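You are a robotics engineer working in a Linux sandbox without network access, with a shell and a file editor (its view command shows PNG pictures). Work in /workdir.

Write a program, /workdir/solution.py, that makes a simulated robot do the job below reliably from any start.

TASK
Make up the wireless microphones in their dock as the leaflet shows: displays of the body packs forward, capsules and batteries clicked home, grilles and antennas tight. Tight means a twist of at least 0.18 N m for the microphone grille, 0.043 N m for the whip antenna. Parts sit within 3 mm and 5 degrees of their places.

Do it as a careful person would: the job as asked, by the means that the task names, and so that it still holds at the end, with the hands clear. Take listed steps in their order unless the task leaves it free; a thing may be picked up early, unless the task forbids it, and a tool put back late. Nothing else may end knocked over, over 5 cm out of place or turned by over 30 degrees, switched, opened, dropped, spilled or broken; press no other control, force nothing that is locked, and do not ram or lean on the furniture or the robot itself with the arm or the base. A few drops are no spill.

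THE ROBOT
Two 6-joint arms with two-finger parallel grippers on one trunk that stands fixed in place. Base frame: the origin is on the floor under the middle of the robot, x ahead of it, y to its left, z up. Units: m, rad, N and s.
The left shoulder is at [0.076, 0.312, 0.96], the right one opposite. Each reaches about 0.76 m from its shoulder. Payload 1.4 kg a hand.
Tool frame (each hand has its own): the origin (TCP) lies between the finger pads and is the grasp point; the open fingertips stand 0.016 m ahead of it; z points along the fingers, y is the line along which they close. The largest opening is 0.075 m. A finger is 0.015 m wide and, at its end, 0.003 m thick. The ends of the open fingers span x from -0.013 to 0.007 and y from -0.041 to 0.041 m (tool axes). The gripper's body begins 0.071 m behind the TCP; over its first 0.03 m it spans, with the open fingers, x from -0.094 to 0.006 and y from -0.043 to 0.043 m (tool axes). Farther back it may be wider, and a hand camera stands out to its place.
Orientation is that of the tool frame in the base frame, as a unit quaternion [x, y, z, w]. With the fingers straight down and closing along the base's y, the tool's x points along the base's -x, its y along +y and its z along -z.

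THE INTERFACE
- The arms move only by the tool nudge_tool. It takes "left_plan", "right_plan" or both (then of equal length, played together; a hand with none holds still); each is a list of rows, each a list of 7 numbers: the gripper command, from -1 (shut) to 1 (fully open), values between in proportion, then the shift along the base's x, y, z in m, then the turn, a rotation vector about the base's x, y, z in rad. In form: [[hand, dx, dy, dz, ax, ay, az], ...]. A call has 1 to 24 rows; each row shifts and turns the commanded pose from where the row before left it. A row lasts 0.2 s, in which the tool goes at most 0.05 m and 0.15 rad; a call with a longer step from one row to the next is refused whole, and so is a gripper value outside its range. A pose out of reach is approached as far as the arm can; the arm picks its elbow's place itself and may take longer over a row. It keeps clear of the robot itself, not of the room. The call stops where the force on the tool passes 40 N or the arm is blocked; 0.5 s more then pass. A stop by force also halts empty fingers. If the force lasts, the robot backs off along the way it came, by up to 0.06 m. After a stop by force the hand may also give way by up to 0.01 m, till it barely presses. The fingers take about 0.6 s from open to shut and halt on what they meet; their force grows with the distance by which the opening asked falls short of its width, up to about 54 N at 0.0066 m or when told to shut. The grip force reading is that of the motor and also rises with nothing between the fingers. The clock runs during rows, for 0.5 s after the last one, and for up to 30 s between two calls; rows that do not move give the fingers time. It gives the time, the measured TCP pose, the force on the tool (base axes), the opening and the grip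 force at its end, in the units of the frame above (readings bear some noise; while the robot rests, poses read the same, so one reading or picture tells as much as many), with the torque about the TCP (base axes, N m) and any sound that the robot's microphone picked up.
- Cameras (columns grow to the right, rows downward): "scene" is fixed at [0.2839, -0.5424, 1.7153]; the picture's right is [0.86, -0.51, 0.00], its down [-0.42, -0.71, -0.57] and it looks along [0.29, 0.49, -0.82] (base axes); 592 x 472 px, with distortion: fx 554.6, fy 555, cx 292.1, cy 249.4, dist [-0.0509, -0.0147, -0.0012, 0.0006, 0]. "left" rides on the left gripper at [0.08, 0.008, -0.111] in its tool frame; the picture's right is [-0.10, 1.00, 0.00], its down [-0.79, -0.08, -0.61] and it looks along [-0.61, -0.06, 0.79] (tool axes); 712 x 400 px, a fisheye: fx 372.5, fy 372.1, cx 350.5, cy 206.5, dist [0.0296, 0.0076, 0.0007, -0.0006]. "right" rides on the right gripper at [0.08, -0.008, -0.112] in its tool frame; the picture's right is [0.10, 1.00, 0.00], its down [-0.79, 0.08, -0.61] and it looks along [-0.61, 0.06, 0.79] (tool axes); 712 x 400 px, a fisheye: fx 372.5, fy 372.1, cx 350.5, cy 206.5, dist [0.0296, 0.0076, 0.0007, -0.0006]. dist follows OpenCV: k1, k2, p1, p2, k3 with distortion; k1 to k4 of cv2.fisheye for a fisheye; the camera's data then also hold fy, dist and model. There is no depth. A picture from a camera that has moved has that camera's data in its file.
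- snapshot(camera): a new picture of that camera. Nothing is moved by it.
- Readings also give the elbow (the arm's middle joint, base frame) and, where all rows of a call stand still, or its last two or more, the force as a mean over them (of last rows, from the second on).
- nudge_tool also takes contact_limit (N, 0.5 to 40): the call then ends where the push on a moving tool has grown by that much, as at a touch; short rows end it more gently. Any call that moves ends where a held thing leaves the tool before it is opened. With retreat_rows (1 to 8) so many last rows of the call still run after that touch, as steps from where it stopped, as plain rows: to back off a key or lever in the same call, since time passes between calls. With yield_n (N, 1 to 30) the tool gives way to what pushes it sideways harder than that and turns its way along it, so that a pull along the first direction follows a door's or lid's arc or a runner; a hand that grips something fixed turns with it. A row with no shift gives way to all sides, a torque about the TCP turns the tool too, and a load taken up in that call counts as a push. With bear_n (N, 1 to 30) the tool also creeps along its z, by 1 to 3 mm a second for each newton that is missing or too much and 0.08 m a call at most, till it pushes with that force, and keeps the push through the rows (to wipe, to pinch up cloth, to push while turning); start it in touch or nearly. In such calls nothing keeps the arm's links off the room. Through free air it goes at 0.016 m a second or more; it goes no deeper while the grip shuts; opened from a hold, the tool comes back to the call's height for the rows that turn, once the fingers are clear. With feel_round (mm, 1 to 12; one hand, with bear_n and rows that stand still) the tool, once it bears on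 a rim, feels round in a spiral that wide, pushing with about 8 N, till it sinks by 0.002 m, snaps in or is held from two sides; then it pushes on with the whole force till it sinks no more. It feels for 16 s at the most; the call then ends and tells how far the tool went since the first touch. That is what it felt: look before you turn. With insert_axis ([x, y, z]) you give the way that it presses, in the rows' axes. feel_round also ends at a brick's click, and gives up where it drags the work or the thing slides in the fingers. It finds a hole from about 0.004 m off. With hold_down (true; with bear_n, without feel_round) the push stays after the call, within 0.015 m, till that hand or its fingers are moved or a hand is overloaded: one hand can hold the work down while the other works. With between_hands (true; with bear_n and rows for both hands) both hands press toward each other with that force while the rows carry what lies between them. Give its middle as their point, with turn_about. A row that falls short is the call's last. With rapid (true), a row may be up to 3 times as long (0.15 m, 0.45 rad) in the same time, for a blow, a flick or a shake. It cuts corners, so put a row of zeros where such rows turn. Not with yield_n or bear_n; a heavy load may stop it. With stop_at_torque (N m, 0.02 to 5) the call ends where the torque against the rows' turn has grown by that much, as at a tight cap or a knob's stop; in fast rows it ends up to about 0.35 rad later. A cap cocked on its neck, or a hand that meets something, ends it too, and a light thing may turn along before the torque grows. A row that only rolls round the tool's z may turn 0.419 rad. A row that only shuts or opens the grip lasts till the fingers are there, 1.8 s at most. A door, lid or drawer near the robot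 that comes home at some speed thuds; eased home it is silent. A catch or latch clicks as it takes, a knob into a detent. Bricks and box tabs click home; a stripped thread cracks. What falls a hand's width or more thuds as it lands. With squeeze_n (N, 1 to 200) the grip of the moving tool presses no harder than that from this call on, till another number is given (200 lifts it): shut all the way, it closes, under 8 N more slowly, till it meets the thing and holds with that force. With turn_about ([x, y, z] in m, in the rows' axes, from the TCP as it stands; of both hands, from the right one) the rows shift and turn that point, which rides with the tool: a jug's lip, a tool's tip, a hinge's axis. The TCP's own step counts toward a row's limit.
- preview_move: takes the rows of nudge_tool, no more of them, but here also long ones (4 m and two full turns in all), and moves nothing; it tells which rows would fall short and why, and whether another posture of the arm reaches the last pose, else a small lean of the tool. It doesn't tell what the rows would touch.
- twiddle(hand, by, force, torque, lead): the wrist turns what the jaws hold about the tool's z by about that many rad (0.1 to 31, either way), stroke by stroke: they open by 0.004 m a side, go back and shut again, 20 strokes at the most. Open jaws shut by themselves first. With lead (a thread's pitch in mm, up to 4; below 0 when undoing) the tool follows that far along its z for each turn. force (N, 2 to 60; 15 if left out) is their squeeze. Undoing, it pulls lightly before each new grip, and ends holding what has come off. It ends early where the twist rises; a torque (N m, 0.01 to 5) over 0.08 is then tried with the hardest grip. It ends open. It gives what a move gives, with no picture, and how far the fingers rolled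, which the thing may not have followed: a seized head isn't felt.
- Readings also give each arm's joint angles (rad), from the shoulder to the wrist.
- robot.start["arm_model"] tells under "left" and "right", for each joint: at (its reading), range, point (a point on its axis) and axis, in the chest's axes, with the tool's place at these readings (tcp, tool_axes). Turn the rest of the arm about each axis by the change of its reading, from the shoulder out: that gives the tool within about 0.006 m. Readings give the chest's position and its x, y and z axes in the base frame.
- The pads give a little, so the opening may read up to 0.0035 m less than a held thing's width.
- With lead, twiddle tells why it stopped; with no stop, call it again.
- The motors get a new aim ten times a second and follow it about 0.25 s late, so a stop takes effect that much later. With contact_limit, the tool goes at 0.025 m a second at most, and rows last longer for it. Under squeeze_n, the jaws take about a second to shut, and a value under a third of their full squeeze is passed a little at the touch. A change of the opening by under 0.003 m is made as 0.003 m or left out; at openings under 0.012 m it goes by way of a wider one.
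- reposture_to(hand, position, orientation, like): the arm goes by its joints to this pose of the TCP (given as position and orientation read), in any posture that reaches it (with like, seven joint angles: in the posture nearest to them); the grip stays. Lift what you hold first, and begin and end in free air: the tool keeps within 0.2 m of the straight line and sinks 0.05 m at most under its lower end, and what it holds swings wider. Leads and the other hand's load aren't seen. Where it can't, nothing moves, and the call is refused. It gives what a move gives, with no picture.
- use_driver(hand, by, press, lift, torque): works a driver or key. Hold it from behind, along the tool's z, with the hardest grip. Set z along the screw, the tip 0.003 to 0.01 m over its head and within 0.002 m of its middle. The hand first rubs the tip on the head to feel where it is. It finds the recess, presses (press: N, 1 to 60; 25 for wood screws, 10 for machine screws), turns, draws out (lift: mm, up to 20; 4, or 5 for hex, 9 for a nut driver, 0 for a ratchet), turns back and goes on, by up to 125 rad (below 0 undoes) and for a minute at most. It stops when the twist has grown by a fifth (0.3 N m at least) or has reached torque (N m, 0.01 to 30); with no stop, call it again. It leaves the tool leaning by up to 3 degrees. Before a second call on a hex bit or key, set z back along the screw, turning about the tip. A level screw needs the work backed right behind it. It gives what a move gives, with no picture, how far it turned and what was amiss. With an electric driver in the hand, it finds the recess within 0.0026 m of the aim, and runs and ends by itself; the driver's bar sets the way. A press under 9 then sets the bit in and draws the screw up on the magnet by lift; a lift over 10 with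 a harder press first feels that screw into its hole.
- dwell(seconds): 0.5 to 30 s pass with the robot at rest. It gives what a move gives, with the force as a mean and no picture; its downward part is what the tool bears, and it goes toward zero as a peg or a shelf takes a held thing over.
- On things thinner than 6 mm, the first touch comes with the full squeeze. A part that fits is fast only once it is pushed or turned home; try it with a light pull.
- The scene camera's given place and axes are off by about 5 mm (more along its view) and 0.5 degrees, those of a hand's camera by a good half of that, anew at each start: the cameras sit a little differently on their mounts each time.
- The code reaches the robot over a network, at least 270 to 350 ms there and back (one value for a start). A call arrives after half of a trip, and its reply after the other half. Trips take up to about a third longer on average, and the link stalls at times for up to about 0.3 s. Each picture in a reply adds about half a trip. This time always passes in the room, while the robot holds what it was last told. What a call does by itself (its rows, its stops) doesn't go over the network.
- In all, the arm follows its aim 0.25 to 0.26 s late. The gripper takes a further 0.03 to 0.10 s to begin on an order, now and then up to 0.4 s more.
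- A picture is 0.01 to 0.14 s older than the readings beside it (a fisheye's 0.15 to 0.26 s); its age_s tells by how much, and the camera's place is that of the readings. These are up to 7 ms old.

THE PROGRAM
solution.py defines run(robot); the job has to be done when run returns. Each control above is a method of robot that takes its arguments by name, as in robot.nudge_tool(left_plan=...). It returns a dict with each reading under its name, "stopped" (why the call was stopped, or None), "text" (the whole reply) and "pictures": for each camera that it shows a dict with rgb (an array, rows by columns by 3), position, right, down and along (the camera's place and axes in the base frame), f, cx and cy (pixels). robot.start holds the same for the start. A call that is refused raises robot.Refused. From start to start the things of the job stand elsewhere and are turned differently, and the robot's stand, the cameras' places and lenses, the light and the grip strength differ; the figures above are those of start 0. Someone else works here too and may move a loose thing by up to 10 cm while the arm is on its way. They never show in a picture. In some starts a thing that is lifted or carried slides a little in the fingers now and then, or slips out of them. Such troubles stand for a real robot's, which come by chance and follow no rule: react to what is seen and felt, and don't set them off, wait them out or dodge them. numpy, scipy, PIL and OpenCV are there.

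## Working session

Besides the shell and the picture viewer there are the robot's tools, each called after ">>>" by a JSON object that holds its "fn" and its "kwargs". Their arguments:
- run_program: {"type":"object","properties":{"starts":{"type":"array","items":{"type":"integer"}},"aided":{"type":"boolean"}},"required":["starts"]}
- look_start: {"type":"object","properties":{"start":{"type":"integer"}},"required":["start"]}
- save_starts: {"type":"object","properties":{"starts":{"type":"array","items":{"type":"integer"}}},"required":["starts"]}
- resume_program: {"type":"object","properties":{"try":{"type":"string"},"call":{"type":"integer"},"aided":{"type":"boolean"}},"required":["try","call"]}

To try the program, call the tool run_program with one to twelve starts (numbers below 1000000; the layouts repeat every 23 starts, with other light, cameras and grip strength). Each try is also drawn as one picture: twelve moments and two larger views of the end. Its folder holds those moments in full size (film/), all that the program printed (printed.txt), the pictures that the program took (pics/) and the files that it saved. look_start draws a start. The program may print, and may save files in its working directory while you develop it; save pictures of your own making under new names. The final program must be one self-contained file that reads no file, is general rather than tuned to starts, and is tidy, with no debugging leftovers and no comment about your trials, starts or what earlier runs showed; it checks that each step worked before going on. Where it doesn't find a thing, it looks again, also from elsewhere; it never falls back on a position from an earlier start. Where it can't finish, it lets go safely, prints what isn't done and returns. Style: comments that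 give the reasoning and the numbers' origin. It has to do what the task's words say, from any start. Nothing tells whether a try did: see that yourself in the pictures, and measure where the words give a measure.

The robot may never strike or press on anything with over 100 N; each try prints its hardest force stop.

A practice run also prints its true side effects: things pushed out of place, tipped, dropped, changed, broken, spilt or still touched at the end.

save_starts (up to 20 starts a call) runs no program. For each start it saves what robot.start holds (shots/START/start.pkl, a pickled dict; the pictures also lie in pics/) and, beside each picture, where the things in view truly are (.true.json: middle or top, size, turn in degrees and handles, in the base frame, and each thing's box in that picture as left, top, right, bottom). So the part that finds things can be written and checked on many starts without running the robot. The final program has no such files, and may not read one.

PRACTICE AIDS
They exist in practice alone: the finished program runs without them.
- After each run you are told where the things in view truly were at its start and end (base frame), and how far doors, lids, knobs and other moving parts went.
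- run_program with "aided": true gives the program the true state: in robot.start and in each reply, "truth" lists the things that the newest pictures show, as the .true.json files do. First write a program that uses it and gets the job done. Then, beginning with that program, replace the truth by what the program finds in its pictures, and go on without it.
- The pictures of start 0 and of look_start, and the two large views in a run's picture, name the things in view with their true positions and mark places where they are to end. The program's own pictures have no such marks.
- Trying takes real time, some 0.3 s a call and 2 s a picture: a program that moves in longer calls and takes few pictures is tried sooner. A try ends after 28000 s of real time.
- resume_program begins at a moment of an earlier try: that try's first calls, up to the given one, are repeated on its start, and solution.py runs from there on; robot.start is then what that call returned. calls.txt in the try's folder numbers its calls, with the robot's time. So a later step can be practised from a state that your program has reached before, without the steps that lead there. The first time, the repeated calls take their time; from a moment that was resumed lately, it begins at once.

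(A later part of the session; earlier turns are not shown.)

```bash
cd /workdir && cat src/c_vision2.py
```

```text
# ----------------------------------------------------------------------------
# Finding things by colour and shape. A pose is rated by how much better the
# thing's colours explain the pixels it would cover than what is known so far.
# ----------------------------------------------------------------------------
UNEXPLAINED = 7.0  # the misfit granted to a pixel that is like nothing known
# For a pose: the evidence and the area in view, in pixels; the share of the thing that is in view; and
# the shares of that which have the thing's own colours and the table's.
Rating = namedtuple('Rating', 'evidence size shown match bare')


def tint(rgb):
    """Two hues and a brightness, on log scales: a shadow changes only the last."""
    c = np.log(np.asarray(rgb, np.float32) + 10)
    return np.stack([c[..., 0] - c[..., 1], c[..., 2] - c[..., 1], c.mean(-1)], -1)


def hue_miss(tints, hue, least, most):
    """The squared distance of seen hues from one that may be washed out or deepened by these factors."""
    r, b = tints[..., 0], tints[..., 1]
    deep = np.clip((r * hue[..., 0] + b * hue[..., 1]) / (hue[..., 0] ** 2 + hue[..., 1] ** 2 + 1e-9), least, most)
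    return (r - deep * hue[..., 0]) ** 2 + (b - deep * hue[..., 1]) ** 2


def misfit(tints, expected):
    """How badly seen tints fit expected ones, in squared spreads. The spreads are those of the parts in many pictures."""
    light = tints[..., 2] - expected[..., 2]
    # The hue of a dark thing is little more than the light's cast and the camera's grain.
    spread = 0.06 + 0.06 * np.hypot(expected[..., 0], expected[..., 1]) + 0.1 * np.maximum(4.5 - expected[..., 2], 0)
    return (hue_miss(tints, expected, 0.6, 1.35) / spread ** 2
            + ((light + 0.15) / 0.45) ** 2 + (np.maximum(np.abs(light + 0.15) - 0.6, 0) / 0.25) ** 2)


def table_in(view):
    """The picture's tints, brought to the usual exposure, and how badly each fits the table.

    The table's own hue is taken from the picture, since a bright exposure washes it out.
    """
    tints, usual = tint(view.smooth), tint(TABLE_COLOUR)
    green = tints[(tints[..., 0] < -0.1) & (tints[..., 1] < -0.05) & (tints[..., 2] > 4.2)]
    own = np.median(green[::7], 0) if len(green) > 0.03 * view.size.prod() else usual
    tints[..., 2] += usual[2] - own[2]
    shade = np.maximum(np.abs(usual[2] - tints[..., 2] - 0.25) - 0.5, 0)
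    return tints, hue_miss(tints, own, 0.85, 1.5) / 0.027 ** 2 + (shade / 0.1) ** 2


@cache
def swatches(shape):
    """Points spread evenly over a shape's outside, with their normals, the whole area, and their tints."""
    rng, solids = np.random.default_rng(0), [s for s in shape.solids if not s.flat]
    triangles = np.vstack([s.triangles for s in solids])
    owner = np.concatenate([[k] * len(s.triangles) for k, s in enumerate(solids)])
    normals = np.cross(triangles[:, 1] - triangles[:, 0], triangles[:, 2] - triangles[:, 0]) / 2
    normals *= np.sign(np.sum(normals * (triangles.mean(1) - [solids[k].corners.mean(0) for k in owner]), 1))[:, None]
    area = np.linalg.norm(normals, axis=1)
    picked = rng.choice(len(area), 4000, p=area / area.sum())
    points = np.einsum('nk,nkd->nd', rng.dirichlet(np.ones(3), len(picked)), triangles[picked])
    normals, colours = unit(normals[picked]), np.array([s.colour for s in solids])[owner[picked]]
    outside = np.array([not s.vague for s in solids])[owner[picked]]
    for solid in shape.solids:
        depth = ((points + (not solid.flat) * 0.1 * MM * normals) @ solid.normals.T - solid.offsets).max(1)
        if solid.flat:
            colours[depth < 0.2 * MM] = solid.colour
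            outside &= (depth > 0.2 * MM) | (not solid.vague)
        else:
            outside &= depth > 0
    points, normals, colours = points[outside], normals[outside], colours[outside]
    # Each next point is the one farthest from all before, so any leading share of them is spread evenly.
    order, apart = [0], np.full(len(points), np.inf)
    while len(order) < 400:
        apart = np.minimum(apart, np.linalg.norm(np.c_[points, 0.003 * normals] - np.r_[points[order[-1]], 0.003 * normals[order[-1]]], axis=1))
        order.append(apart.argmax())
    return points[order], normals[order], np.full(len(order), area.sum() * outside.mean()), tint(colours[order])


class Canvas:
    """A picture together with the best account of each pixel so far: how far off it is and how badly it fits."""

    def __init__(self, view):
        self.view = view
        self.tints, self.table = table_in(view)
        self.misfit, self.depth = np.minimum(self.table, UNEXPLAINED), np.full(self.table.shape, np.inf)

    @cached_property
    def sights(self):
        """Each pixel's ray in the camera's own axes, which stay true while its pose is fitted."""
        return self.view.rays(np.stack(np.meshgrid(*map(np.arange, self.view.size)), -1)) @ self.view.T[:3, :3]

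    def rays(self, at):
        return self.sights[at] @ self.view.T[:3, :3].T

    def under(self, pixels):
        """Row and column for each position, and whether it lies in the picture."""
        column, row = np.moveaxis(np.clip(np.rint(pixels), 0, self.view.size - 1).astype(int), -1, 0)
        return (row, column), self.view.shows(pixels, 1)

    def within(self, centre, radius):
        """The pixels whose rays pass through a ball."""
        to_centre = place(inverse(self.view.T), centre)
        along = self.sights @ to_centre
        return np.nonzero((to_centre @ to_centre - along ** 2 < radius ** 2) & (along > -radius))[0]

    def covered(self, shape, T):
        """The pixels that a body would cover, with its depth there."""
        near = self.within(place(T, shape.centre), shape.radius)
        depth = in_batches(lambda at: render(self.view.eye, self.rays(at), [(shape, T)])[0], 4000, near)
        front = depth < self.depth.flat[near]
        return near[front], depth[front]

    def grown(self, at, pixels):
        mask = np.zeros(self.depth.shape, np.uint8)
        mask.flat[at] = 1
        return cv2.dilate(mask, cv2.getStructuringElement(cv2.MORPH_ELLIPSE, (2 * pixels + 1,) * 2)) > 0

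    def paint(self, shape, T):
        """Let a known thing account for its pixels; the holder only for pale ones, since things stand in it."""
        at, depth = self.covered(shape, T)
        self.depth.flat[at] = depth
        self.misfit[self.grown(at, 2) & ((shape is not HOLDER) | (self.tints[..., 2] > 4.4))] = 0

    def blank(self, at, margin):
        """Leave out pixels that the robot may hide."""
        self.depth[self.grown(at, margin)] = 0

    def keep_to(self, outline):
        """Leave out what lies beyond the table, given points (x, y) that outline it."""
        on_level = self.view.on_level(self.rays(slice(None)), TABLE_Z)[:, :2]
        self.depth.flat[~inside(outline, on_level, -0.01)] = 0

    def gain(self, at, own, mottled=False):
        """The evidence in each pixel for a thing that has this misfit there. For a mottled one, any strange pixel counts."""
        so_far = self.misfit[at]
        return np.maximum((so_far - own) / UNEXPLAINED, np.where(so_far < UNEXPLAINED, -0.8, 0.6 * mottled - 0.3))

    def dabs(self, shape, poses, count):
        """For a stack of poses: the swatches' places, the area in pixels that each shows, their distances and tints.

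        Faces seen at a slant count for less than their area, since blur mixes them with their surroundings.
        """
        points, normals, areas, tints = (a[:count] for a in swatches(shape))
        points, normals = place(poses, points), normals @ poses[:, :3, :3].swapaxes(1, 2)
        sight = self.view.eye - points
        distance, facing = np.sqrt(np.einsum('pnd,pnd->pn', sight, sight)), np.einsum('pnd,pnd->pn', normals, sight)
        return points, np.maximum(facing, 0) ** 2 * areas / count * self.view.focal.prod() / distance ** 4, distance, tints

    def rate(self, shape, poses, count=400):
        points, area, distance, tints = self.dabs(shape, poses, count)
        at, in_picture = self.under(self.view.project(points))
        shown = area * (in_picture & (distance < self.depth[at]))
        own, table, size = misfit(self.tints[at], tints), self.table[at], shown.sum(1) + 1e-6
        return Rating(np.sum(shown * self.gain(at, own, shape.mottled), 1), size, size / (area.sum(1) + 1e-5),
                      np.sum(shown * (own < np.minimum(table, UNEXPLAINED)), 1) / size,
                      np.sum(shown * (table < np.minimum(own, 4)), 1) / size)

    def outlined(self, shape, T, poses):
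        """For poses not far from T: the share of a shape's outline at which the picture changes more across than along."""
        view, edges = self.view, Edges(self.view, [(shape, T)], [0], 6.0)
        if not len(edges.owner):
            return np.zeros(len(poses))

        def share(poses):
            points = place(poses, edges.local)
            pixels = view.project(points)
            at, in_picture = self.under(pixels)
            shown = edges.weight * in_picture * (np.linalg.norm(points - view.eye, axis=2) < self.depth[at] + 2 * MM)
            across, along = (np.linalg.norm(view.colours(pixels + 3 * way) - view.colours(pixels - 3 * way), axis=2)
                             for way in (edges.normals, edges.normals[:, ::-1] * [1, -1]))
            return np.sum(shown * np.clip((across - along) / 25, 0, 1), 1) / (shown.sum(1) + 0.15 * edges.weight.sum())

        return in_batches(share, 300, poses)

    def stands_free(self, shape, T):
        """The share of a body's surroundings that is accounted for: it is low where the body is part of a larger one."""
        at = self.covered(shape, T)[0]
        around = self.grown(at, 5) & ~self.grown(at, 2)
        return np.mean(np.where(self.depth[around] == 0, 0.5, self.misfit[around] < UNEXPLAINED)) if around.any() else 0

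    def search(self, shape, rest, allowed, rng):
        """The best poses, at up to six places, of a thing that rests in this way.

        Random poses are put where pixels have the thing's colours; the best at each place breeds, ever more finely.
        """
        coarse = (slice(None, None, 2),) * 2
        hues, shares = np.unique(swatches(shape)[3], axis=0, return_counts=True)
        hopeful = np.any([self.gain(coarse, misfit(self.tints[coarse], hue)) > 0.3 for hue in hues[shares > 0.15 * shares.sum()]], 0)
        rows, columns = np.nonzero(hopeful & (self.depth[coarse] > 0))
        xy = self.view.on_level(self.view.rays(2 * np.c_[columns, rows]), TABLE_Z + place(rest, shape.centre)[2])[:, :2]
        xy = xy[allowed(xy)]
        if not len(xy):
            return np.zeros((0, 4, 4))
        # One seed for each cell of the table, so that small patches get as many tries as large ones.
        xy = xy[np.unique(np.rint(xy / (0.15 * shape.radius)), axis=0, return_index=True)[1]]
        count = min(20 * len(xy), 3000)
        tries = np.c_[xy[rng.integers(len(xy), size=count)], rng.uniform(0, 2 * np.pi, count)]

        def evidence(tries, swatch_count):
            poses = resting(shape, rest, tries[..., :2], tries[..., 2]).reshape(-1, 4, 4)
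            return self.rate(shape, poses, swatch_count).evidence.reshape(tries.shape[:-1])

        first, best = evidence(tries, 60), []
        while len(best) < 6 and first.max() > 0:
            best.append(tries[first.argmax()])
            first[np.linalg.norm(tries[:, :2] - best[-1][:2], axis=1) < 0.6 * shape.radius] = 0
        best = np.reshape(best, (-1, 3))
        for swatch_count, step in ((80, 0.8), (80, 0.5), (120, 0.3), (200, 0.16), (200, 0.09), (400, 0.05)):
            young = best[:, None] + step * np.array([0.3 * shape.radius, 0.3 * shape.radius, 0.7]) * rng.normal(size=(50, 3))
            young[:, 0] = young[:, 1] = best
            young[:, 1::4, 2] += np.pi
            best = young[np.arange(len(best)), evidence(young, swatch_count).argmax(1)]
        return resting(shape, rest, best[:, :2], best[:, 2])
```

```bash
cd /workdir && export OPENBLAS_NUM_THREADS=1 PYTHONPATH=$PYTHONPATH:dev && cat > dev/t73.py <<'E'
# per-look charts of the table cells -> /tmp/chart_RUN.pkl
from offline import *
import numpy as np, cv2
G=load(); globals().update({k:v for k,v in G.items() if k!='print'})
for run in sys.argv[1:]:
    d=sorted(glob.glob('runs/%s*'%run))[-1]; out=[]
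    for f in sorted(glob.glob(d+'/ov/*.pkl')):
        o=pickle.load(open(f,'rb')); v=View(o['picture'],o['T']); c=Canvas(v)
        at,inp=c.under(v.project(CELLS))
        out.append(dict(k=int(os.path.basename(f)[:-4]),side=o['side'],eye=v.eye,inp=inp,table=c.table[at].astype(np.float16),tints=c.tints[at].astype(np.float16)))
    pickle.dump(out,open('/tmp/chart_%s.pkl'%run,'wb')); print(run,len(out))
E
(time python3 dev/t73.py 058_start181 &  python3 dev/t73.py 058_start173; wait); grep -n "look 56[0-9]\|look 59[0-4]" runs/058_start181/dbg.txt | head -20; grep -n "def inside" -A8 src/a_geometry.py
```

```text
058_start173 567
058_start181 651
843:   look 560 [2404] right 0.6s  
844:   look 561 [2411] left 0.9s  
846:   look 562 [2416] scene 0.7s  
849:   look 563 [2420] right 0.8s poor:grille 61/0.55 
850:   look 564 [2424] right 0.8s poor:grille 51/0.36 
851:   look 565 [2429] right 0.8s  
852:   look 566 [2432] right 1.0s  
859:   look 567 [2441] right 1.2s poor:battery 119/0.21 
864:   look 568 [2444] right 2.9s  -battery
866:   look 569 [2447] scene 1.8s  
912:   look 590 [2559] right 1.3s poor:blue ring 9/0.53, grille 77/0.43 
913:   look 591 [2563] right 1.9s poor:grille 66/0.53 
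914:   look 592 [2567] right 1.6s poor:grille 81/0.20 ~holder
915:   look 593 [2570] right 2.9s  
922:   look 594 [2579] right 2.9s poor:battery 114/0.03 
89:def inside(outline, xy, margin=0.0):
90-    """Whether points lie that far within the convex hull of an outline's points."""
91-    sides = ConvexHull(outline).equations
92-    return np.all([xy @ side[:2] + side[2] < -margin for side in sides], 0)
93-
94-
95-def in_batches(function, size, *arrays):
96-    """Apply a function to a few rows of the arrays at a time, which takes far less memory."""
97-    return np.concatenate([function(*(a[k:k + size] for a in arrays)) for k in range(0, len(arrays[0]), size)] or [[]])
real	0m9.533s
user	0m8.300s
sys	0m0.833s
```

```bash
cd /workdir && export OPENBLAS_NUM_THREADS=1 PYTHONPATH=$PYTHONPATH:dev && cat > dev/t74.py <<'E'
import pickle,numpy as np,cv2,sys
CELL=.01; CELLS=np.stack(np.meshgrid(np.arange(0,1.2,CELL),np.arange(-1,1,CELL),.74),-1)[:,:,0]
ims=[]
for run,marks in (('058_start181',[(.463,-.401),(.659,.186)]),('058_start173',[(.278,-.342)])):
    L=pickle.load(open('/tmp/chart_%s.pkl'%run,'rb')); bare=np.zeros(CELLS.shape[:2],bool); n=np.zeros(bare.shape); m=n.copy(); row=[]
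    for o in L:
        g=cv2.morphologyEx((o['inp']&(o['table']<4)).astype(np.uint8),cv2.MORPH_OPEN,np.ones((3,3)))>0
        new=(g&~bare).sum()
        if new>25 and o['k']>3: print(run,o['k'],o['side'],new,o['eye'].round(2))
        bare|=g; n+=g; m+=o['inp']
        if o['k'] in (1,20,200): row.append(bare*255.)
    row+= [bare*255., n/np.maximum(m,1)*255]
    for r in row:
        im=cv2.cvtColor(cv2.resize(r.astype(np.uint8),None,fx=3,fy=3,interpolation=cv2.INTER_NEAREST),cv2.COLOR_GRAY2BGR)
        for x,y in marks: cv2.circle(im,(int(x*300),int((y+1)*300)),4,(0,0,255),1)
        im[:,-1]=(255,0,0); ims.append(im[30:570,:310])
cv2.imwrite('view/a.png',np.vstack([np.hstack(ims[:5]),np.hstack(ims[5:])]))
E
python3 dev/t74.py; sed -n 843,866p runs/058_start181/dbg.txt | cut -c1-220;  sed -n 908,926p runs/058_start181/dbg.txt | cut -c1-220
```

```text
058_start181 4 left 1154 [0.37 0.32 1.18]
058_start181 5 left 59 [0.2  0.2  1.13]
058_start181 6 left 447 [0.42 0.56 1.21]
058_start181 7 right 136 [ 0.4  -0.21  1.21]
058_start181 9 right 30 [ 0.2  -0.18  1.13]
058_start181 15 left 32 [0.39 0.26 0.88]
058_start181 16 right 122 [ 0.44 -0.05  0.89]
058_start181 25 left 35 [0.28 0.27 0.95]
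058_start181 66 left 44 [0.41 0.15 0.91]
058_start181 135 left 33 [0.39 0.26 0.97]
058_start181 139 left 30 [0.46 0.35 0.98]
058_start181 140 left 26 [0.42 0.16 0.99]
058_start181 187 right 71 [ 0.3  -0.18  0.81]
058_start181 212 left 31 [0.43 0.56 1.21]
058_start181 215 left 40 [0.14 0.79 0.91]
058_start181 216 left 58 [0.31 0.76 0.9 ]
058_start181 253 left 50 [0.29 0.61 1.23]
058_start181 447 left 55 [0.4  0.63 1.1 ]
058_start173 4 left 80 [0.37 0.3  1.19]
058_start173 5 left 79 [0.21 0.19 1.13]
058_start173 6 left 162 [0.43 0.55 1.22]
058_start173 7 right 145 [ 0.41 -0.21  1.2 ]
058_start173 8 right 58 [ 0.37 -0.31  1.19]
058_start173 9 right 66 [ 0.2  -0.19  1.13]
058_start173 10 right 471 [ 0.42 -0.55  1.22]
058_start173 14 left 38 [0.4  0.05 0.87]
058_start173 31 left 27 [0.31 0.27 0.85]
058_start173 45 right 41 [ 0.24 -0.09  0.78]
058_start173 46 right 27 [ 0.25 -0.08  0.8 ]
058_start173 61 right 56 [ 0.37 -0.24  0.8 ]
058_start173 101 right 36 [ 0.61 -0.16  1.09]
058_start173 220 right 26 [ 0.32 -0.25  0.78]
058_start173 243 right 28 [ 0.43 -0.63  1.19]
058_start173 248 right 42 [ 0.31 -0.31  0.8 ]
058_start173 394 left 70 [0.49 0.55 1.12]
   look 560 [2404] right 0.6s  
   look 561 [2411] left 0.9s  
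CH4 antenna: it is nowhere to be seen
   look 562 [2416] scene 0.7s  
== CH3 battery  t=4294
  legs [('right', -135, 16, 0.9, 1.8), ('right', 90, 5, 1.7, 2.0)]
   look 563 [2420] right 0.8s poor:grille 61/0.55 
   look 564 [2424] right 0.8s poor:grille 51/0.36 
   look 565 [2429] right 0.8s  
   look 566 [2432] right 1.0s  
   creep 0.0 to go 18.2 [-0.3  0.4  0.1  1.8  4.4  4.3] batter(466 -399 765 y170 t90)
   creep 0.0 to go 9.8 [-1.3 -2.1 -0.1 -4.1  8.3 -5.1] batter(464 -402 757 y169 t90)
   creep 0.0 to go 1.6 [-2.  -2.   0.   0.7  6.  -2.8] batter(464 -401 748 y170 t90)
   creep 0.0 to go -3.0 [-2.5 -1.3  0.1  1.4  8.3 -2.4] batter(463 -401 744 y170 t90)
   weight battery [0.4]
   [2438] heard: thud
   look 567 [2441] right 1.2s poor:battery 119/0.21 
   register 21 of 56, 1 of 1, doubt 7
   register 21 of 56, 1 of 1, doubt 10
   register 21 of 56, 1 of 1, doubt 15
   align [10.6  2.6 -8. ] [ 0. -0. -0. -0.  0. -0.]
   look 568 [2444] right 2.9s  -battery
CH3 battery: the battery is gone from its place
   look 569 [2447] scene 1.8s  
   thought [ 659.3 -225.3  749.2]
   look 589 [2555] right 3.3s  ~battery
   now [ 679.8 -234.6  749.9] batter(677 -234 749 y56 t90)
  legs [('right', 50, 19, 1.0, 1.8), ('right', 90, 5, 1.7, 2.0)]
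   look 590 [2559] right 1.3s poor:blue ring 9/0.53, grille 77/0.43 
   look 591 [2563] right 1.9s poor:grille 66/0.53 
   look 592 [2567] right 1.6s poor:grille 81/0.20 ~holder
   look 593 [2570] right 2.9s  
   creep 0.0 to go 17.8 [-2.   0.1  0.3  0.4 17.3 -2.1] batter(516 -310 766 y-10 t90)
   creep 0.0 to go 5.4 [-3.2 -0.9  0.4 -1.2 21.9 -3.2] batter(515 -310 754 y-10 t90)
   creep 0.0 to go 0.3 [ 0.8  0.3 -0.1 -0.2 -4.8 -3.8] batter(519 -309 749 y-10 t90)
   weight battery [0.3]
   [2576] heard: thud
   [2578] heard: thud
   look 594 [2579] right 2.9s poor:battery 114/0.03 
   register 21 of 109, 0 of 7, doubt 13
   align [53.9 47.5 44. ] [-0.9 -0.5 -0.5 -0.5 -1.4  1.8]
   look 595 [2582] right 3.6s  -battery
CH3 battery: the battery is gone from its place
```

View /workdir/view/a.png

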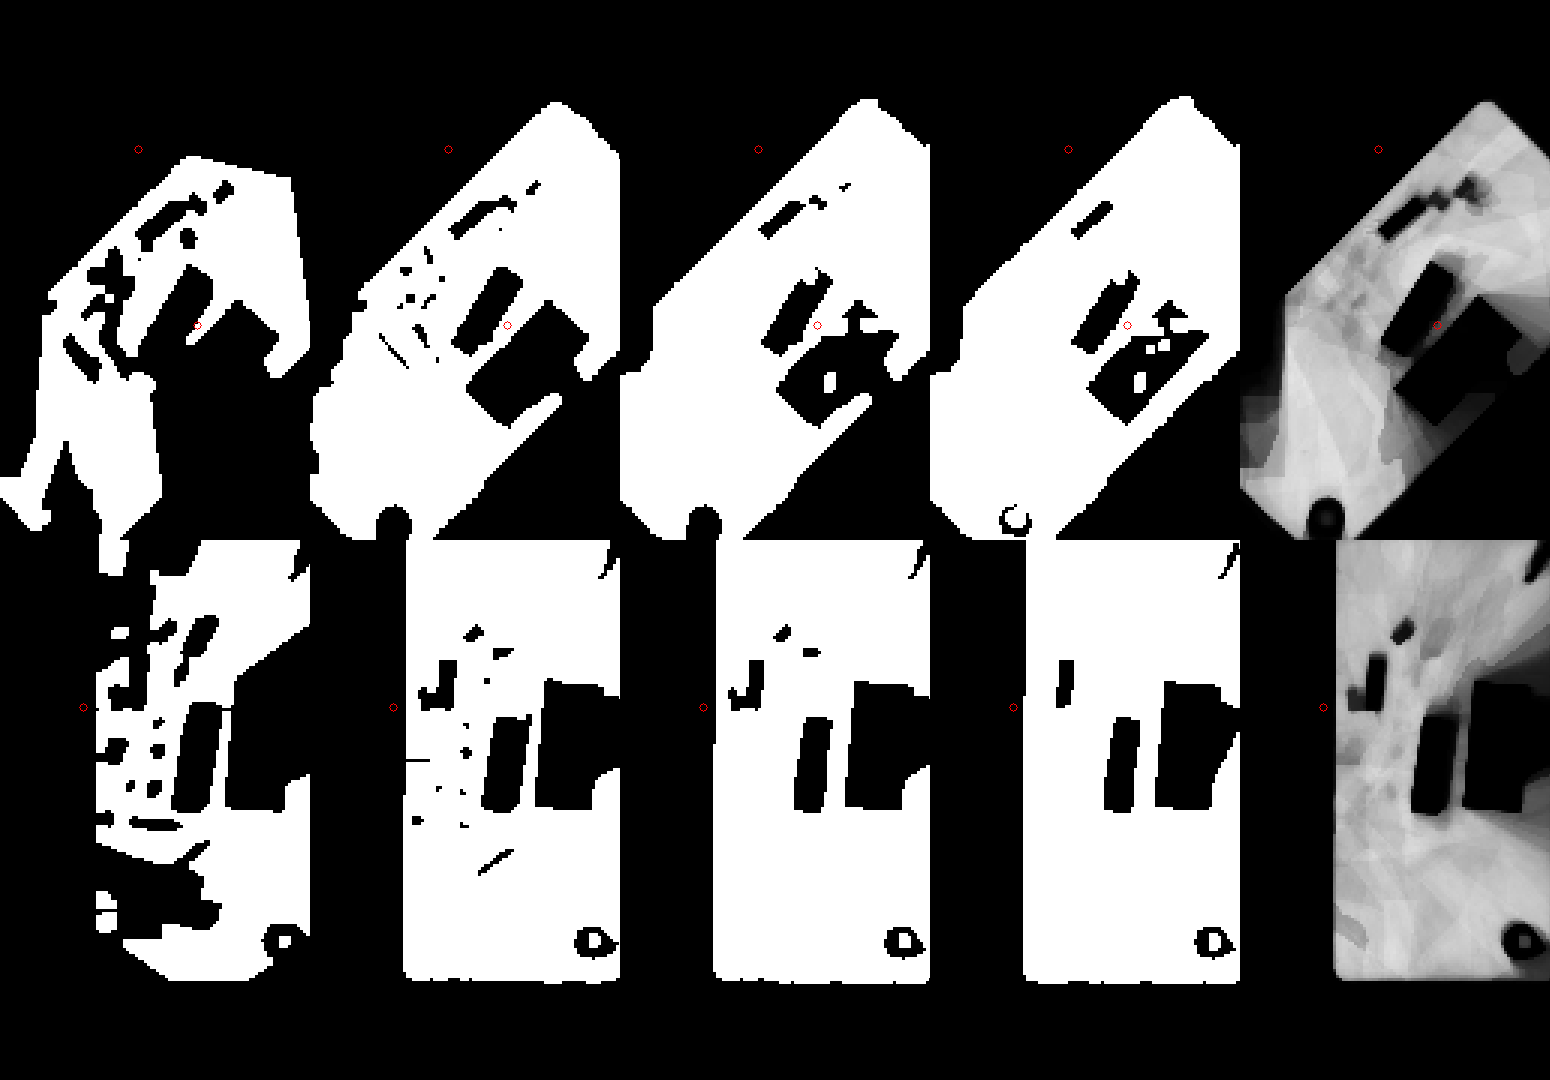

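```bash
cd /workdir && export OPENBLAS_NUM_THREADS=1 PYTHONPATH=$PYTHONPATH:dev && python3 - <<'E'
from ed import edit
edit('src/e_sight.py',("""        green = (in_picture & (canvas.table[at] < 4)).astype(np.uint8)
        self.searched |= cv2.morphologyEx(green, cv2.MORPH_OPEN, np.ones((3, 3))) > 0
        self.bare |= self.searched
""","""        green = cv2.morphologyEx((in_picture & (canvas.table[at] < 4)).astype(np.uint8), cv2.MORPH_OPEN, np.ones((3, 3))) > 0
        self.searched |= green
        self.bare |= green
"""))
E
cat src/b_shapes.py; cat dev/t71.py
```

```text
# ----------------------------------------------------------------------------
# Shapes: convex solids, given in mm, that serve both to predict what a camera
# sees and to keep the hands clear of things
# ----------------------------------------------------------------------------
class Solid:
    """A convex solid. `trust` weighs its edges in a fit; a `flat` one is only a print on another.

    Only on large pale things do the `creases` between two faces show well enough to be used. The colour of
    a `vague` one can't be relied on: bright metal mirrors the table, and holes and thin rods show what is behind.
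    """

    def __init__(self, corners, colour, rounding=(0, 0), trust=1.0, flat=False, creases=False, tapered=False, vague=False):
        corners = np.asarray(corners, float) * MM
        hull = ConvexHull(corners)
        face, planes = np.full(len(hull.equations), -1), []
        for i, plane in enumerate(hull.equations):
            if face[i] < 0:
                face[(hull.equations[:, :3] @ plane[:3] > 1 - 1e-7) & (face < 0)] = len(planes)
                planes.append(plane)
        planes = np.array(planes)
        self.normals, self.offsets = planes[:, :3], -planes[:, 3]
        edges = np.array([(*np.delete(hull.simplices[i], k), face[i], face[j])
                          for i in range(len(face)) for k, j in enumerate(hull.neighbors[i])
                          if face[i] < face[j]])
        self.ends, self.faces = corners[edges[:, :2]], edges[:, 2:]
        self.sharp = np.prod(self.normals[self.faces], 1).sum(1) < 0.5
        self.corners, self.triangles = corners, corners[hull.simplices]
        self.centre = (corners.max(0) + corners.min(0)) / 2
        self.half = corners.max(0) - self.centre
        self.radius = np.linalg.norm(corners - self.centre, axis=1).max()
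        self.rounding, self.tapered, self.vague = np.array(rounding) * MM, tapered, vague
        self.colour, self.trust, self.flat, self.creases = np.array(colour, float), trust, flat, creases

    def hits(self, origin, rays):
        """Which rays meet the solid, how far off, and on which face."""
        to_centre = self.centre - origin
        along = rays @ to_centre
        near = np.nonzero((to_centre @ to_centre - along ** 2 < self.radius ** 2) & (along > -self.radius))[0]
        slope = rays[near] @ self.normals.T
        slope[np.abs(slope) < 1e-12] = 1e-12
        reach = (self.offsets - self.normals @ origin) / slope
        entry = np.where(slope < 0, reach, -np.inf)
        face = entry.argmax(1)
        first = entry[np.arange(len(near)), face]
        met = (first > 0) & (first < np.where(slope > 0, reach, np.inf).min(1))
        return near[met], first[met], face[met]

    def outline(self, eye):
        a, b = (self.normals @ eye > self.offsets)[self.faces].T
        return self.ends[(a != b) | (a & b & self.sharp & self.creases)]

    def distance(self, points):
        """Signed distance to the solid's bounding box, rounded in plan and all over; if `tapered`, to its faces too."""
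        in_plan, all_over = self.rounding
        d = np.abs(points - self.centre) - self.half + all_over
        x, y = d[..., 0] + in_plan, d[..., 1] + in_plan
        r = np.hypot(np.maximum(x, 0), np.maximum(y, 0)) + np.minimum(np.maximum(x, y), 0) - in_plan
        z = d[..., 2]
        boxed = np.hypot(np.maximum(r, 0), np.maximum(z, 0)) + np.minimum(np.maximum(r, z), 0) - all_over
        return np.maximum(boxed, (points @ self.normals.T - self.offsets).max(-1)) if self.tapered else boxed


def loop(half_x, half_y, corner, z, at=(0, 0), steps=6):
    a = (np.arange(4 * steps) + 0.5) * np.pi / (2 * steps)
    r = corner / np.sqrt(np.cos(np.pi / (4 * steps)))  # the polygon straddles the true arc
    return np.c_[at[0] + np.sign(np.cos(a)) * (half_x - corner) + r * np.cos(a),
                 at[1] + np.sign(np.sin(a)) * (half_y - corner) + r * np.sin(a), np.full(4 * steps, z)]


def lathe(profile, colour, at=(0, 0), **options):
    options.setdefault('rounding', (max(r for r, _ in profile), 0))
    return Solid(np.vstack([loop(r, r, r, z, at) for r, z in profile]), colour, **options)


def tube(radius, z0, z1, colour, **options):
    return lathe([(radius, z0), (radius, z1)], colour, **options)


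def block(half_x, half_y, corner, z0, z1, colour, **options):
    corners = [loop(half_x, half_y, corner, z, steps=3) for z in (z0, z1)]
    return Solid(np.vstack(corners), colour, (corner, 0), **options)


def brick(xs, ys, zs, colour, **options):
    return Solid([(x, y, z) for x in xs for y in ys for z in zs], colour, **options)


def spot(radius, z, colour, **options):
    return tube(radius, z - 0.05, z + 0.05, colour, flat=True, **options)


def patch(xs, ys, z, colour, **options):
    return brick(xs, ys, (z - 0.05, z + 0.05), colour, flat=True, **options)


def skin(solids, spacing):
    """Points spread over the solids; `spacing` gives their distance at each place."""
    rng = np.random.default_rng(0)
    triangles = np.vstack([s.triangles for s in solids if not s.flat])
    area = np.linalg.norm(np.cross(triangles[:, 1] - triangles[:, 0], triangles[:, 2] - triangles[:, 0]), axis=1)
    picked = triangles[rng.choice(len(area), 3000, p=area / area.sum())]
    edges = np.vstack([s.ends[s.sharp] for s in solids if not s.flat])
    along = np.linspace(0.1, 0.9, 9)[:, None, None]
    pool = np.vstack([triangles.reshape(-1, 3), (edges[:, 0] * along + edges[:, 1] * (1 - along)).reshape(-1, 3),
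                      np.einsum('nk,nkd->nd', rng.dirichlet(np.ones(3), len(picked)), picked)])
    points = []
    while len(pool):
        points.append(pool[0])
        pool = pool[np.linalg.norm(pool - pool[0], axis=1) > spacing(pool[0])]
    return np.array(points)


class Shape:
    """A `mottled` shape shows many other colours besides those of its solids."""

    def __init__(self, name, solids, mottled=False):
        self.name, self.solids, self.mottled = name, solids, mottled
        low = np.min([s.centre - s.half for s in solids], 0)
        high = np.max([s.centre + s.half for s in solids], 0)
        self.centre, self.size = (low + high) / 2, high - low
        self.radius = max(np.linalg.norm(s.centre - self.centre) + s.radius for s in solids)
        self.skin = skin(solids, lambda p: max(6 * MM, self.radius / 8))

    def distance(self, points):
        return np.min([s.distance(points) for s in self.solids if not s.flat], 0)


# Sizes and colours are measured from close pictures of the parts. Each part's frame has its origin in
# the middle of its foot and z up its length, as it stands when assembled.
TABLE_Z = 0.742
TABLE_COLOUR = np.array([130.0, 165.0, 139.0])
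GOLD, HOLE, BLACK = (165, 140, 58), (42, 43, 45), (38, 39, 36)
SOCKETS, POCKETS, DOCK_TOP = ((-122, 8), (-46, 8)), ((30, 8), (112, 8)), 46

# The label strip lies along the dock's -y side; its coloured squares tell the channels apart. The lit
# walls of the holes blur their rims, so these count for little.
DOCK = Shape('dock', [block(161.8, 49.6, 10, 0, DOCK_TOP, (166, 171, 175), creases=True),
                      patch((-152, 152), (-45.3, -21.5), DOCK_TOP, (75, 75, 77))]
             + [spot(16, DOCK_TOP, HOLE, at=at, trust=0.2) for at in SOCKETS]
             + [patch((x - 33.5, x + 33.5), (y - 12.5, y + 16.4), DOCK_TOP, HOLE, trust=0.2) for x, y in POCKETS]
             + [patch((x + 9.2, x + 21.5), (-40.5, -26.3), DOCK_TOP + 0.1, colour)
                for x, colour in ((-122, (195, 72, 67)), (-46, (70, 118, 195)), (112, (212, 197, 169)))])
HOLDER = Shape('holder', [block(84.3, 28.2, 4, 0, 15.7, (208, 208, 203), creases=True)], mottled=True)
HANDLE = Shape('handle', [lathe([(14.3, 0), (14.9, 0.6), (17.1, 135)], (70, 73, 73)),
                          lathe([(12.5, 135), (12.5, 154), (11, 156)], (155, 160, 155)), tube(4.6, 156, 163, GOLD)])
RED_RING = Shape('red ring', [tube(17.7, 0, 11.8, (205, 75, 62)), spot(13.5, 11.8, (90, 80, 62), trust=0.5, vague=True)])
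BLUE_RING = Shape('blue ring', [tube(17.7, 0, 11.8, (68, 118, 200)), spot(13.5, 11.8, (58, 85, 95), trust=0.5, vague=True)])
RINGS = (RED_RING, BLUE_RING)
CAPSULE = Shape('capsule', [lathe([(9.6, 0), (10.3, 0.7), (10.3, 7.8)], (50, 53, 49)),
                            lathe([(10.2, 7.8), (10.2, 24.3), (8.9, 26)], GOLD), spot(8.4, 26, (125, 130, 110), trust=0.5, vague=True)])
GRILLE = Shape('grille', [lathe([(17.5, 13), (20.6, 17), (23, 23), (23.6, 31), (23.1, 39), (21, 46), (15.3, 52), (4, 56)],
                                (62, 65, 69), rounding=(7, 16)), tube(17.3, 0, 13, (82, 102, 87), trust=0.3, vague=True)])
ANTENNA = Shape('antenna', [lathe([(6.55, 8), (6.55, 35), (2.7, 44)], BLACK, tapered=True),
                            tube(2, 44, 84, BLACK, vague=True), tube(2.8, 84, 90, BLACK, vague=True),
                            tube(6.4, 0, 8, (140, 155, 148), trust=0.4, vague=True)])
BATTERY = Shape('battery', [block(18.1, 7.1, 2, 0, 48.4, (215, 215, 211)), block(18.1, 7.1, 2, 48.4, 61.6, (230, 108, 70))])


def body_pack(name, colour, rim):
    """The display is on the -y face and the belt clip on the +y face. The display's black `rim` shows only on a pale pack."""
    body = [loop(32 - bevel, 12 - bevel, 4.2 - bevel, z, steps=3) for bevel, z in ((0.6, 0), (0, 0.6), (0, 80.8), (1.2, 82))]
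    return Shape(name, [Solid(np.vstack(body), colour, (4.2, 0)), tube(2.8, 82, 88.4, GOLD, at=(22, 0)),
                        patch((-27.5, 9.5), (-7.2, 7.2), 82, np.multiply(colour, 0.4)),
                        brick((-21.3 - rim, 21.3 + rim), (-12.1, -12), (57.4 - rim, 74.4 + rim), (122, 138, 108), flat=True),
                        brick((-11.1, 11.1), (12, 15.5), (2, 69), (110, 132, 116), trust=0.5, vague=True)])


PACKS = BLACK_PACK, BEIGE_PACK = body_pack('black pack', (50, 56, 52), 0), body_pack('beige pack', (192, 174, 128), 1.5)

# The gripper, in the tool frame. A finger's y counts from its pad.
HAND_COLOUR = (38, 38, 38)


def finger(sign):
    def section(z, back, inner, outer):
        return [(x, sign * y, z) for x in (6.5, back) for y in (inner, outer)]
    tip, kink = section(16.5, -3.5, 0, 2.5), section(-8, -22.5, 1, 8)
    root = section(-49, -54, 4.4, 25) + section(-60, -62, 4.8, 25)
    slide = brick((-94, 5), (0, sign * 25), (-72, -60), HAND_COLOUR, trust=0)
    return Shape('finger', [Solid(tip + kink, HAND_COLOUR), Solid(kink + root, HAND_COLOUR, trust=0), slide])


FINGERS = [finger(-1), finger(1)]
PAD = (0, 0, 5 * MM)  # the middle between the pads
PALM = Shape('palm', [brick((-94, 6), (-45, 45), (-101, -60), HAND_COLOUR, trust=0)])
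FINGER_SKINS = [skin(f.solids, lambda p: 4 * MM + 0.14 * np.linalg.norm(p)) for f in FINGERS]
PALM_SKIN = skin(PALM.solids, lambda p: 18 * MM)


def lying(height_mm, rise=0.0, spin=0.0):
    """A part on its side with its top along x and its axis so high at its foot."""
    return shift(0, 0, height_mm * MM) @ rot_y(np.pi / 2 - rise) @ rot_z(spin)


def upside_down(shape):
    return shift(0, 0, shape.size[2]) @ rot_x(np.pi)


# How each part may safely be put down (the handle's taper lifts its top a little), and how else it may
# come to lie when it falls.
UPRIGHT = np.eye(4)
RESTS = {HANDLE: [lying(15, 2 / 135)], CAPSULE: [lying(10), UPRIGHT], ANTENNA: [lying(6.4)],
         BATTERY: [lying(7, 0, np.pi / 2), UPRIGHT]}
FALLEN_PACK = [lying(12, 0, np.pi / 2), lying(15.7, 0, -np.pi / 2), lying(32), lying(32, 0, np.pi)]
FALLS = {CAPSULE: [upside_down(CAPSULE)], GRILLE: [lying(17, 0.2), upside_down(GRILLE)],
         BATTERY: [upside_down(BATTERY), lying(18.1)], BLACK_PACK: FALLEN_PACK, BEIGE_PACK: FALLEN_PACK,
         **dict.fromkeys(RINGS, [lying(17.7)])}
# So near the table the hand can tilt through 75 degrees only. A part on its head is let go short of lying, and tips over.
TIPPING = {CAPSULE: [lying(18, -20 * DEG)], GRILLE: [lying(35.5, -20 * DEG), lying(17, 0.2)]}
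ROUND = (HANDLE, *RINGS, CAPSULE, GRILLE, ANTENNA)
ANTENNA_HOLES = shift(np.array([-62, -22, 22, 62]) * MM, 0, 4 * MM)  # in the holder, whichever way round it is


def same_pose(shape, A, B, within):
    """Whether two poses of a shape are about the same, but for its symmetry."""
    across = angle_between(A[:3, 0], B[:3, 0])
    across = 0 if shape in ROUND else min(across, np.pi - across) if shape in (BATTERY, HOLDER) else across
    return (np.linalg.norm(place(A, shape.centre) - place(B, shape.centre)) < within
            and max(across, angle_between(A[:3, 2], B[:3, 2])) < 25 * DEG)


def resting(shape, rest, xy, heading):
    """The pose of a part that rests in this way with its middle over a point of the table."""
    middle, xy = place(rest, shape.centre), np.asarray(xy)
    return shift(xy[..., 0], xy[..., 1], TABLE_Z) @ rot_z(heading) @ shift(-middle[0], -middle[1], 0) @ rest
# grille axis estimator on /tmp/grilles.pkl
from offline import *
G=load(); globals().update(G)
import builtins; print=builtins.print
SH={s.name:s for s in STOCK}
ZB=32.; R=23.6
BALL=np.array([0,0,ZB])*MM
SPH=Shape('sph',[lathe([(max(R*np.cos(a),.5),ZB+R*np.sin(a)) for a in np.linspace(-1.5,1.5,11)],(62,65,69))])
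def rolled(tilt): return shift(0,0,(R+.3)*MM)@rot_y(tilt*DEG)@shift(-BALL)
TIL=(90,111,133,156); HEAD=np.arange(0,360,6)
ROT=np.array([np.eye(4),rot_y(np.pi)]+[rot_z(h*DEG)@rot_y(t*DEG) for t in TIL for h in HEAD]); LAB=[(0,0),(180,0)]+[(t,h) for t in TIL for h in HEAD]
def banded(self,poses):
    view,light=self.view,self.tints[...,2]
    centre=place(poses[0],BALL); a=np.arange(0,360,10)*DEG
    def circle(r,z,out=1.,up=0.):
        points=place(poses,np.c_[r*np.cos(a),r*np.sin(a),z+0*a]*MM); sight=view.eye-points; d=np.linalg.norm(sight,axis=2)
        facing=np.sum(np.c_[out*np.cos(a),out*np.sin(a),up+0*a]@poses[:,:3,:3].swapaxes(1,2)*sight,2)/d
        at,inp=self.under(view.project(points))
        return at,np.maximum(facing,0)*inp*(d<self.depth[at]),points
    (b,shown,_),s1,s2=circle(R,ZB),circle(R-.6,ZB-5),circle(R-.6,ZB+5)
    bright=np.max([light[circle(R,ZB+k)[0]] for k in (-1,0,1)],0)
    band=np.sum(np.minimum(shown,.5)*2*(np.clip((bright-np.maximum(light[s1[0]],light[s2[0]]))/.4,0,1)-.3),1)/18
    disc=self.within(centre,.9*R*MM); disc=disc[self.depth.flat[disc]>np.linalg.norm(centre-view.eye)]
    mesh=np.percentile(light.flat[disc],40) if len(disc) else 4
    collar=0
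    for r,z,out,up,area in ((16.5,3,1,0,6),(16.5,9,1,0,6),(15,0,0,-1,4)):
        at,shown,points=circle(r,z,out,up); ray=unit(points-view.eye); c=centre-view.eye
        over=np.linalg.norm(np.cross(ray,c),axis=2)<R*MM; behind=over&(np.sum((points-centre)*ray,2)>0)
        g=np.where(over,np.clip((light[at]-mesh-.3)/.3,-1,1),np.clip((self.misfit[at]-4)/3,-1,1))
        collar=collar+np.sum(shown*~behind*g,1)*area/140
    return band,collar
if __name__=='__main__':
    D=pickle.load(open('/tmp/grilles.pkl','rb')); rng=np.random.default_rng(0); ims=[]; res=[]
    for k,o in enumerate(D):
        if o['run']==176 and k%4: continue
        v=View(o['picture'],o['T']); c=np.array(o['t']['centre']); cv=Canvas(v)
        fi=iter(FINGERS[::-1]+FINGERS)
        scr=[(next(fi) if n=='finger' else PALM if n=='palm' else SH[n],T) for n,T in o['bodies']]; scr=[(s,T) for s,T in scr if not(s is GRILLE and np.linalg.norm(place(T,s.centre)-c)<.035)]
        for s,T in scr:
            if s.name in('finger','palm'): cv.blank(cv.covered(s,T)[0],4)
            else: cv.paint(s,T)
        P=cv.search(SPH,rolled(0),lambda xy:np.linalg.norm(xy-c[:2],axis=1)<.03,rng)
        if not len(P): continue
        r=cv.rate(SPH,P); T=P[r.evidence.argmax()]
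        if r.shown[r.evidence.argmax()]<.7 or np.linalg.norm(place(T,BALL)-c)>.025: continue
        T,n,ag=fit_alone(v,SPH,T,spread_of((3,3,.3),0),scr); ball=place(T,BALL)
        poses=shift(ball)@ROT@shift(-BALL); b,cl=banded(cv,poses); s=b+cl; i=s.argmax()
        res.append((o['run'],o['look'],tuple(c),o['t']['tilt'],b,cl,v.grain(c),ag,ball))
        u=v.project(ball); rr=int(.045/v.grain(c)); im=cv2.resize(cv2.getRectSubPix(v.rgb,(2*rr+1,2*rr+1),tuple(map(float,u))),(220,220),interpolation=cv2.INTER_CUBIC)
        for sh,col in ((GRILLE,(255,0,0)),(SPH,(255,255,0))):
            e=Edges(v,[(sh,poses[i])],[0],rr/20)
            for p in (v.project(e.points([(sh,poses[i])]))-u)*220/(2*rr+1)+109.5: cv2.circle(im,(int(p[0]*8),int(p[1]*8)),6,col,-1,8,3)
        im=im[::-1,::-1].copy(); cv2.putText(im,'%d:%d t%d %s'%(o['run'],o['look'],o['t']['tilt'],'%d/%d'%LAB[i]),(2,14),0,.45,(255,255,0),1); ims.append((v.grain(c),im))
    pickle.dump(res,open('/tmp/gr.pkl','wb'))
    last=None
    for run,look,c,t,b,cl,g,ag,_ in res:
        if (run,c,t)!=last: print('\n##',run,t,end=': ')
        last=(run,c,t); i=(b+cl).argmax(); print('%d/%d(%.1f %.1f)'%(*LAB[i],b[i],cl[i]),end=' ')
    ims=[im for g,im in ims if g<.0006]; ims=[ims[i] for i in np.linspace(0,len(ims)-1,32).astype(int)]
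    cv2.imwrite('view/a.png',np.vstack([np.hstack(ims[i:i+8]) for i in range(0,32,8)])[...,::-1])
```

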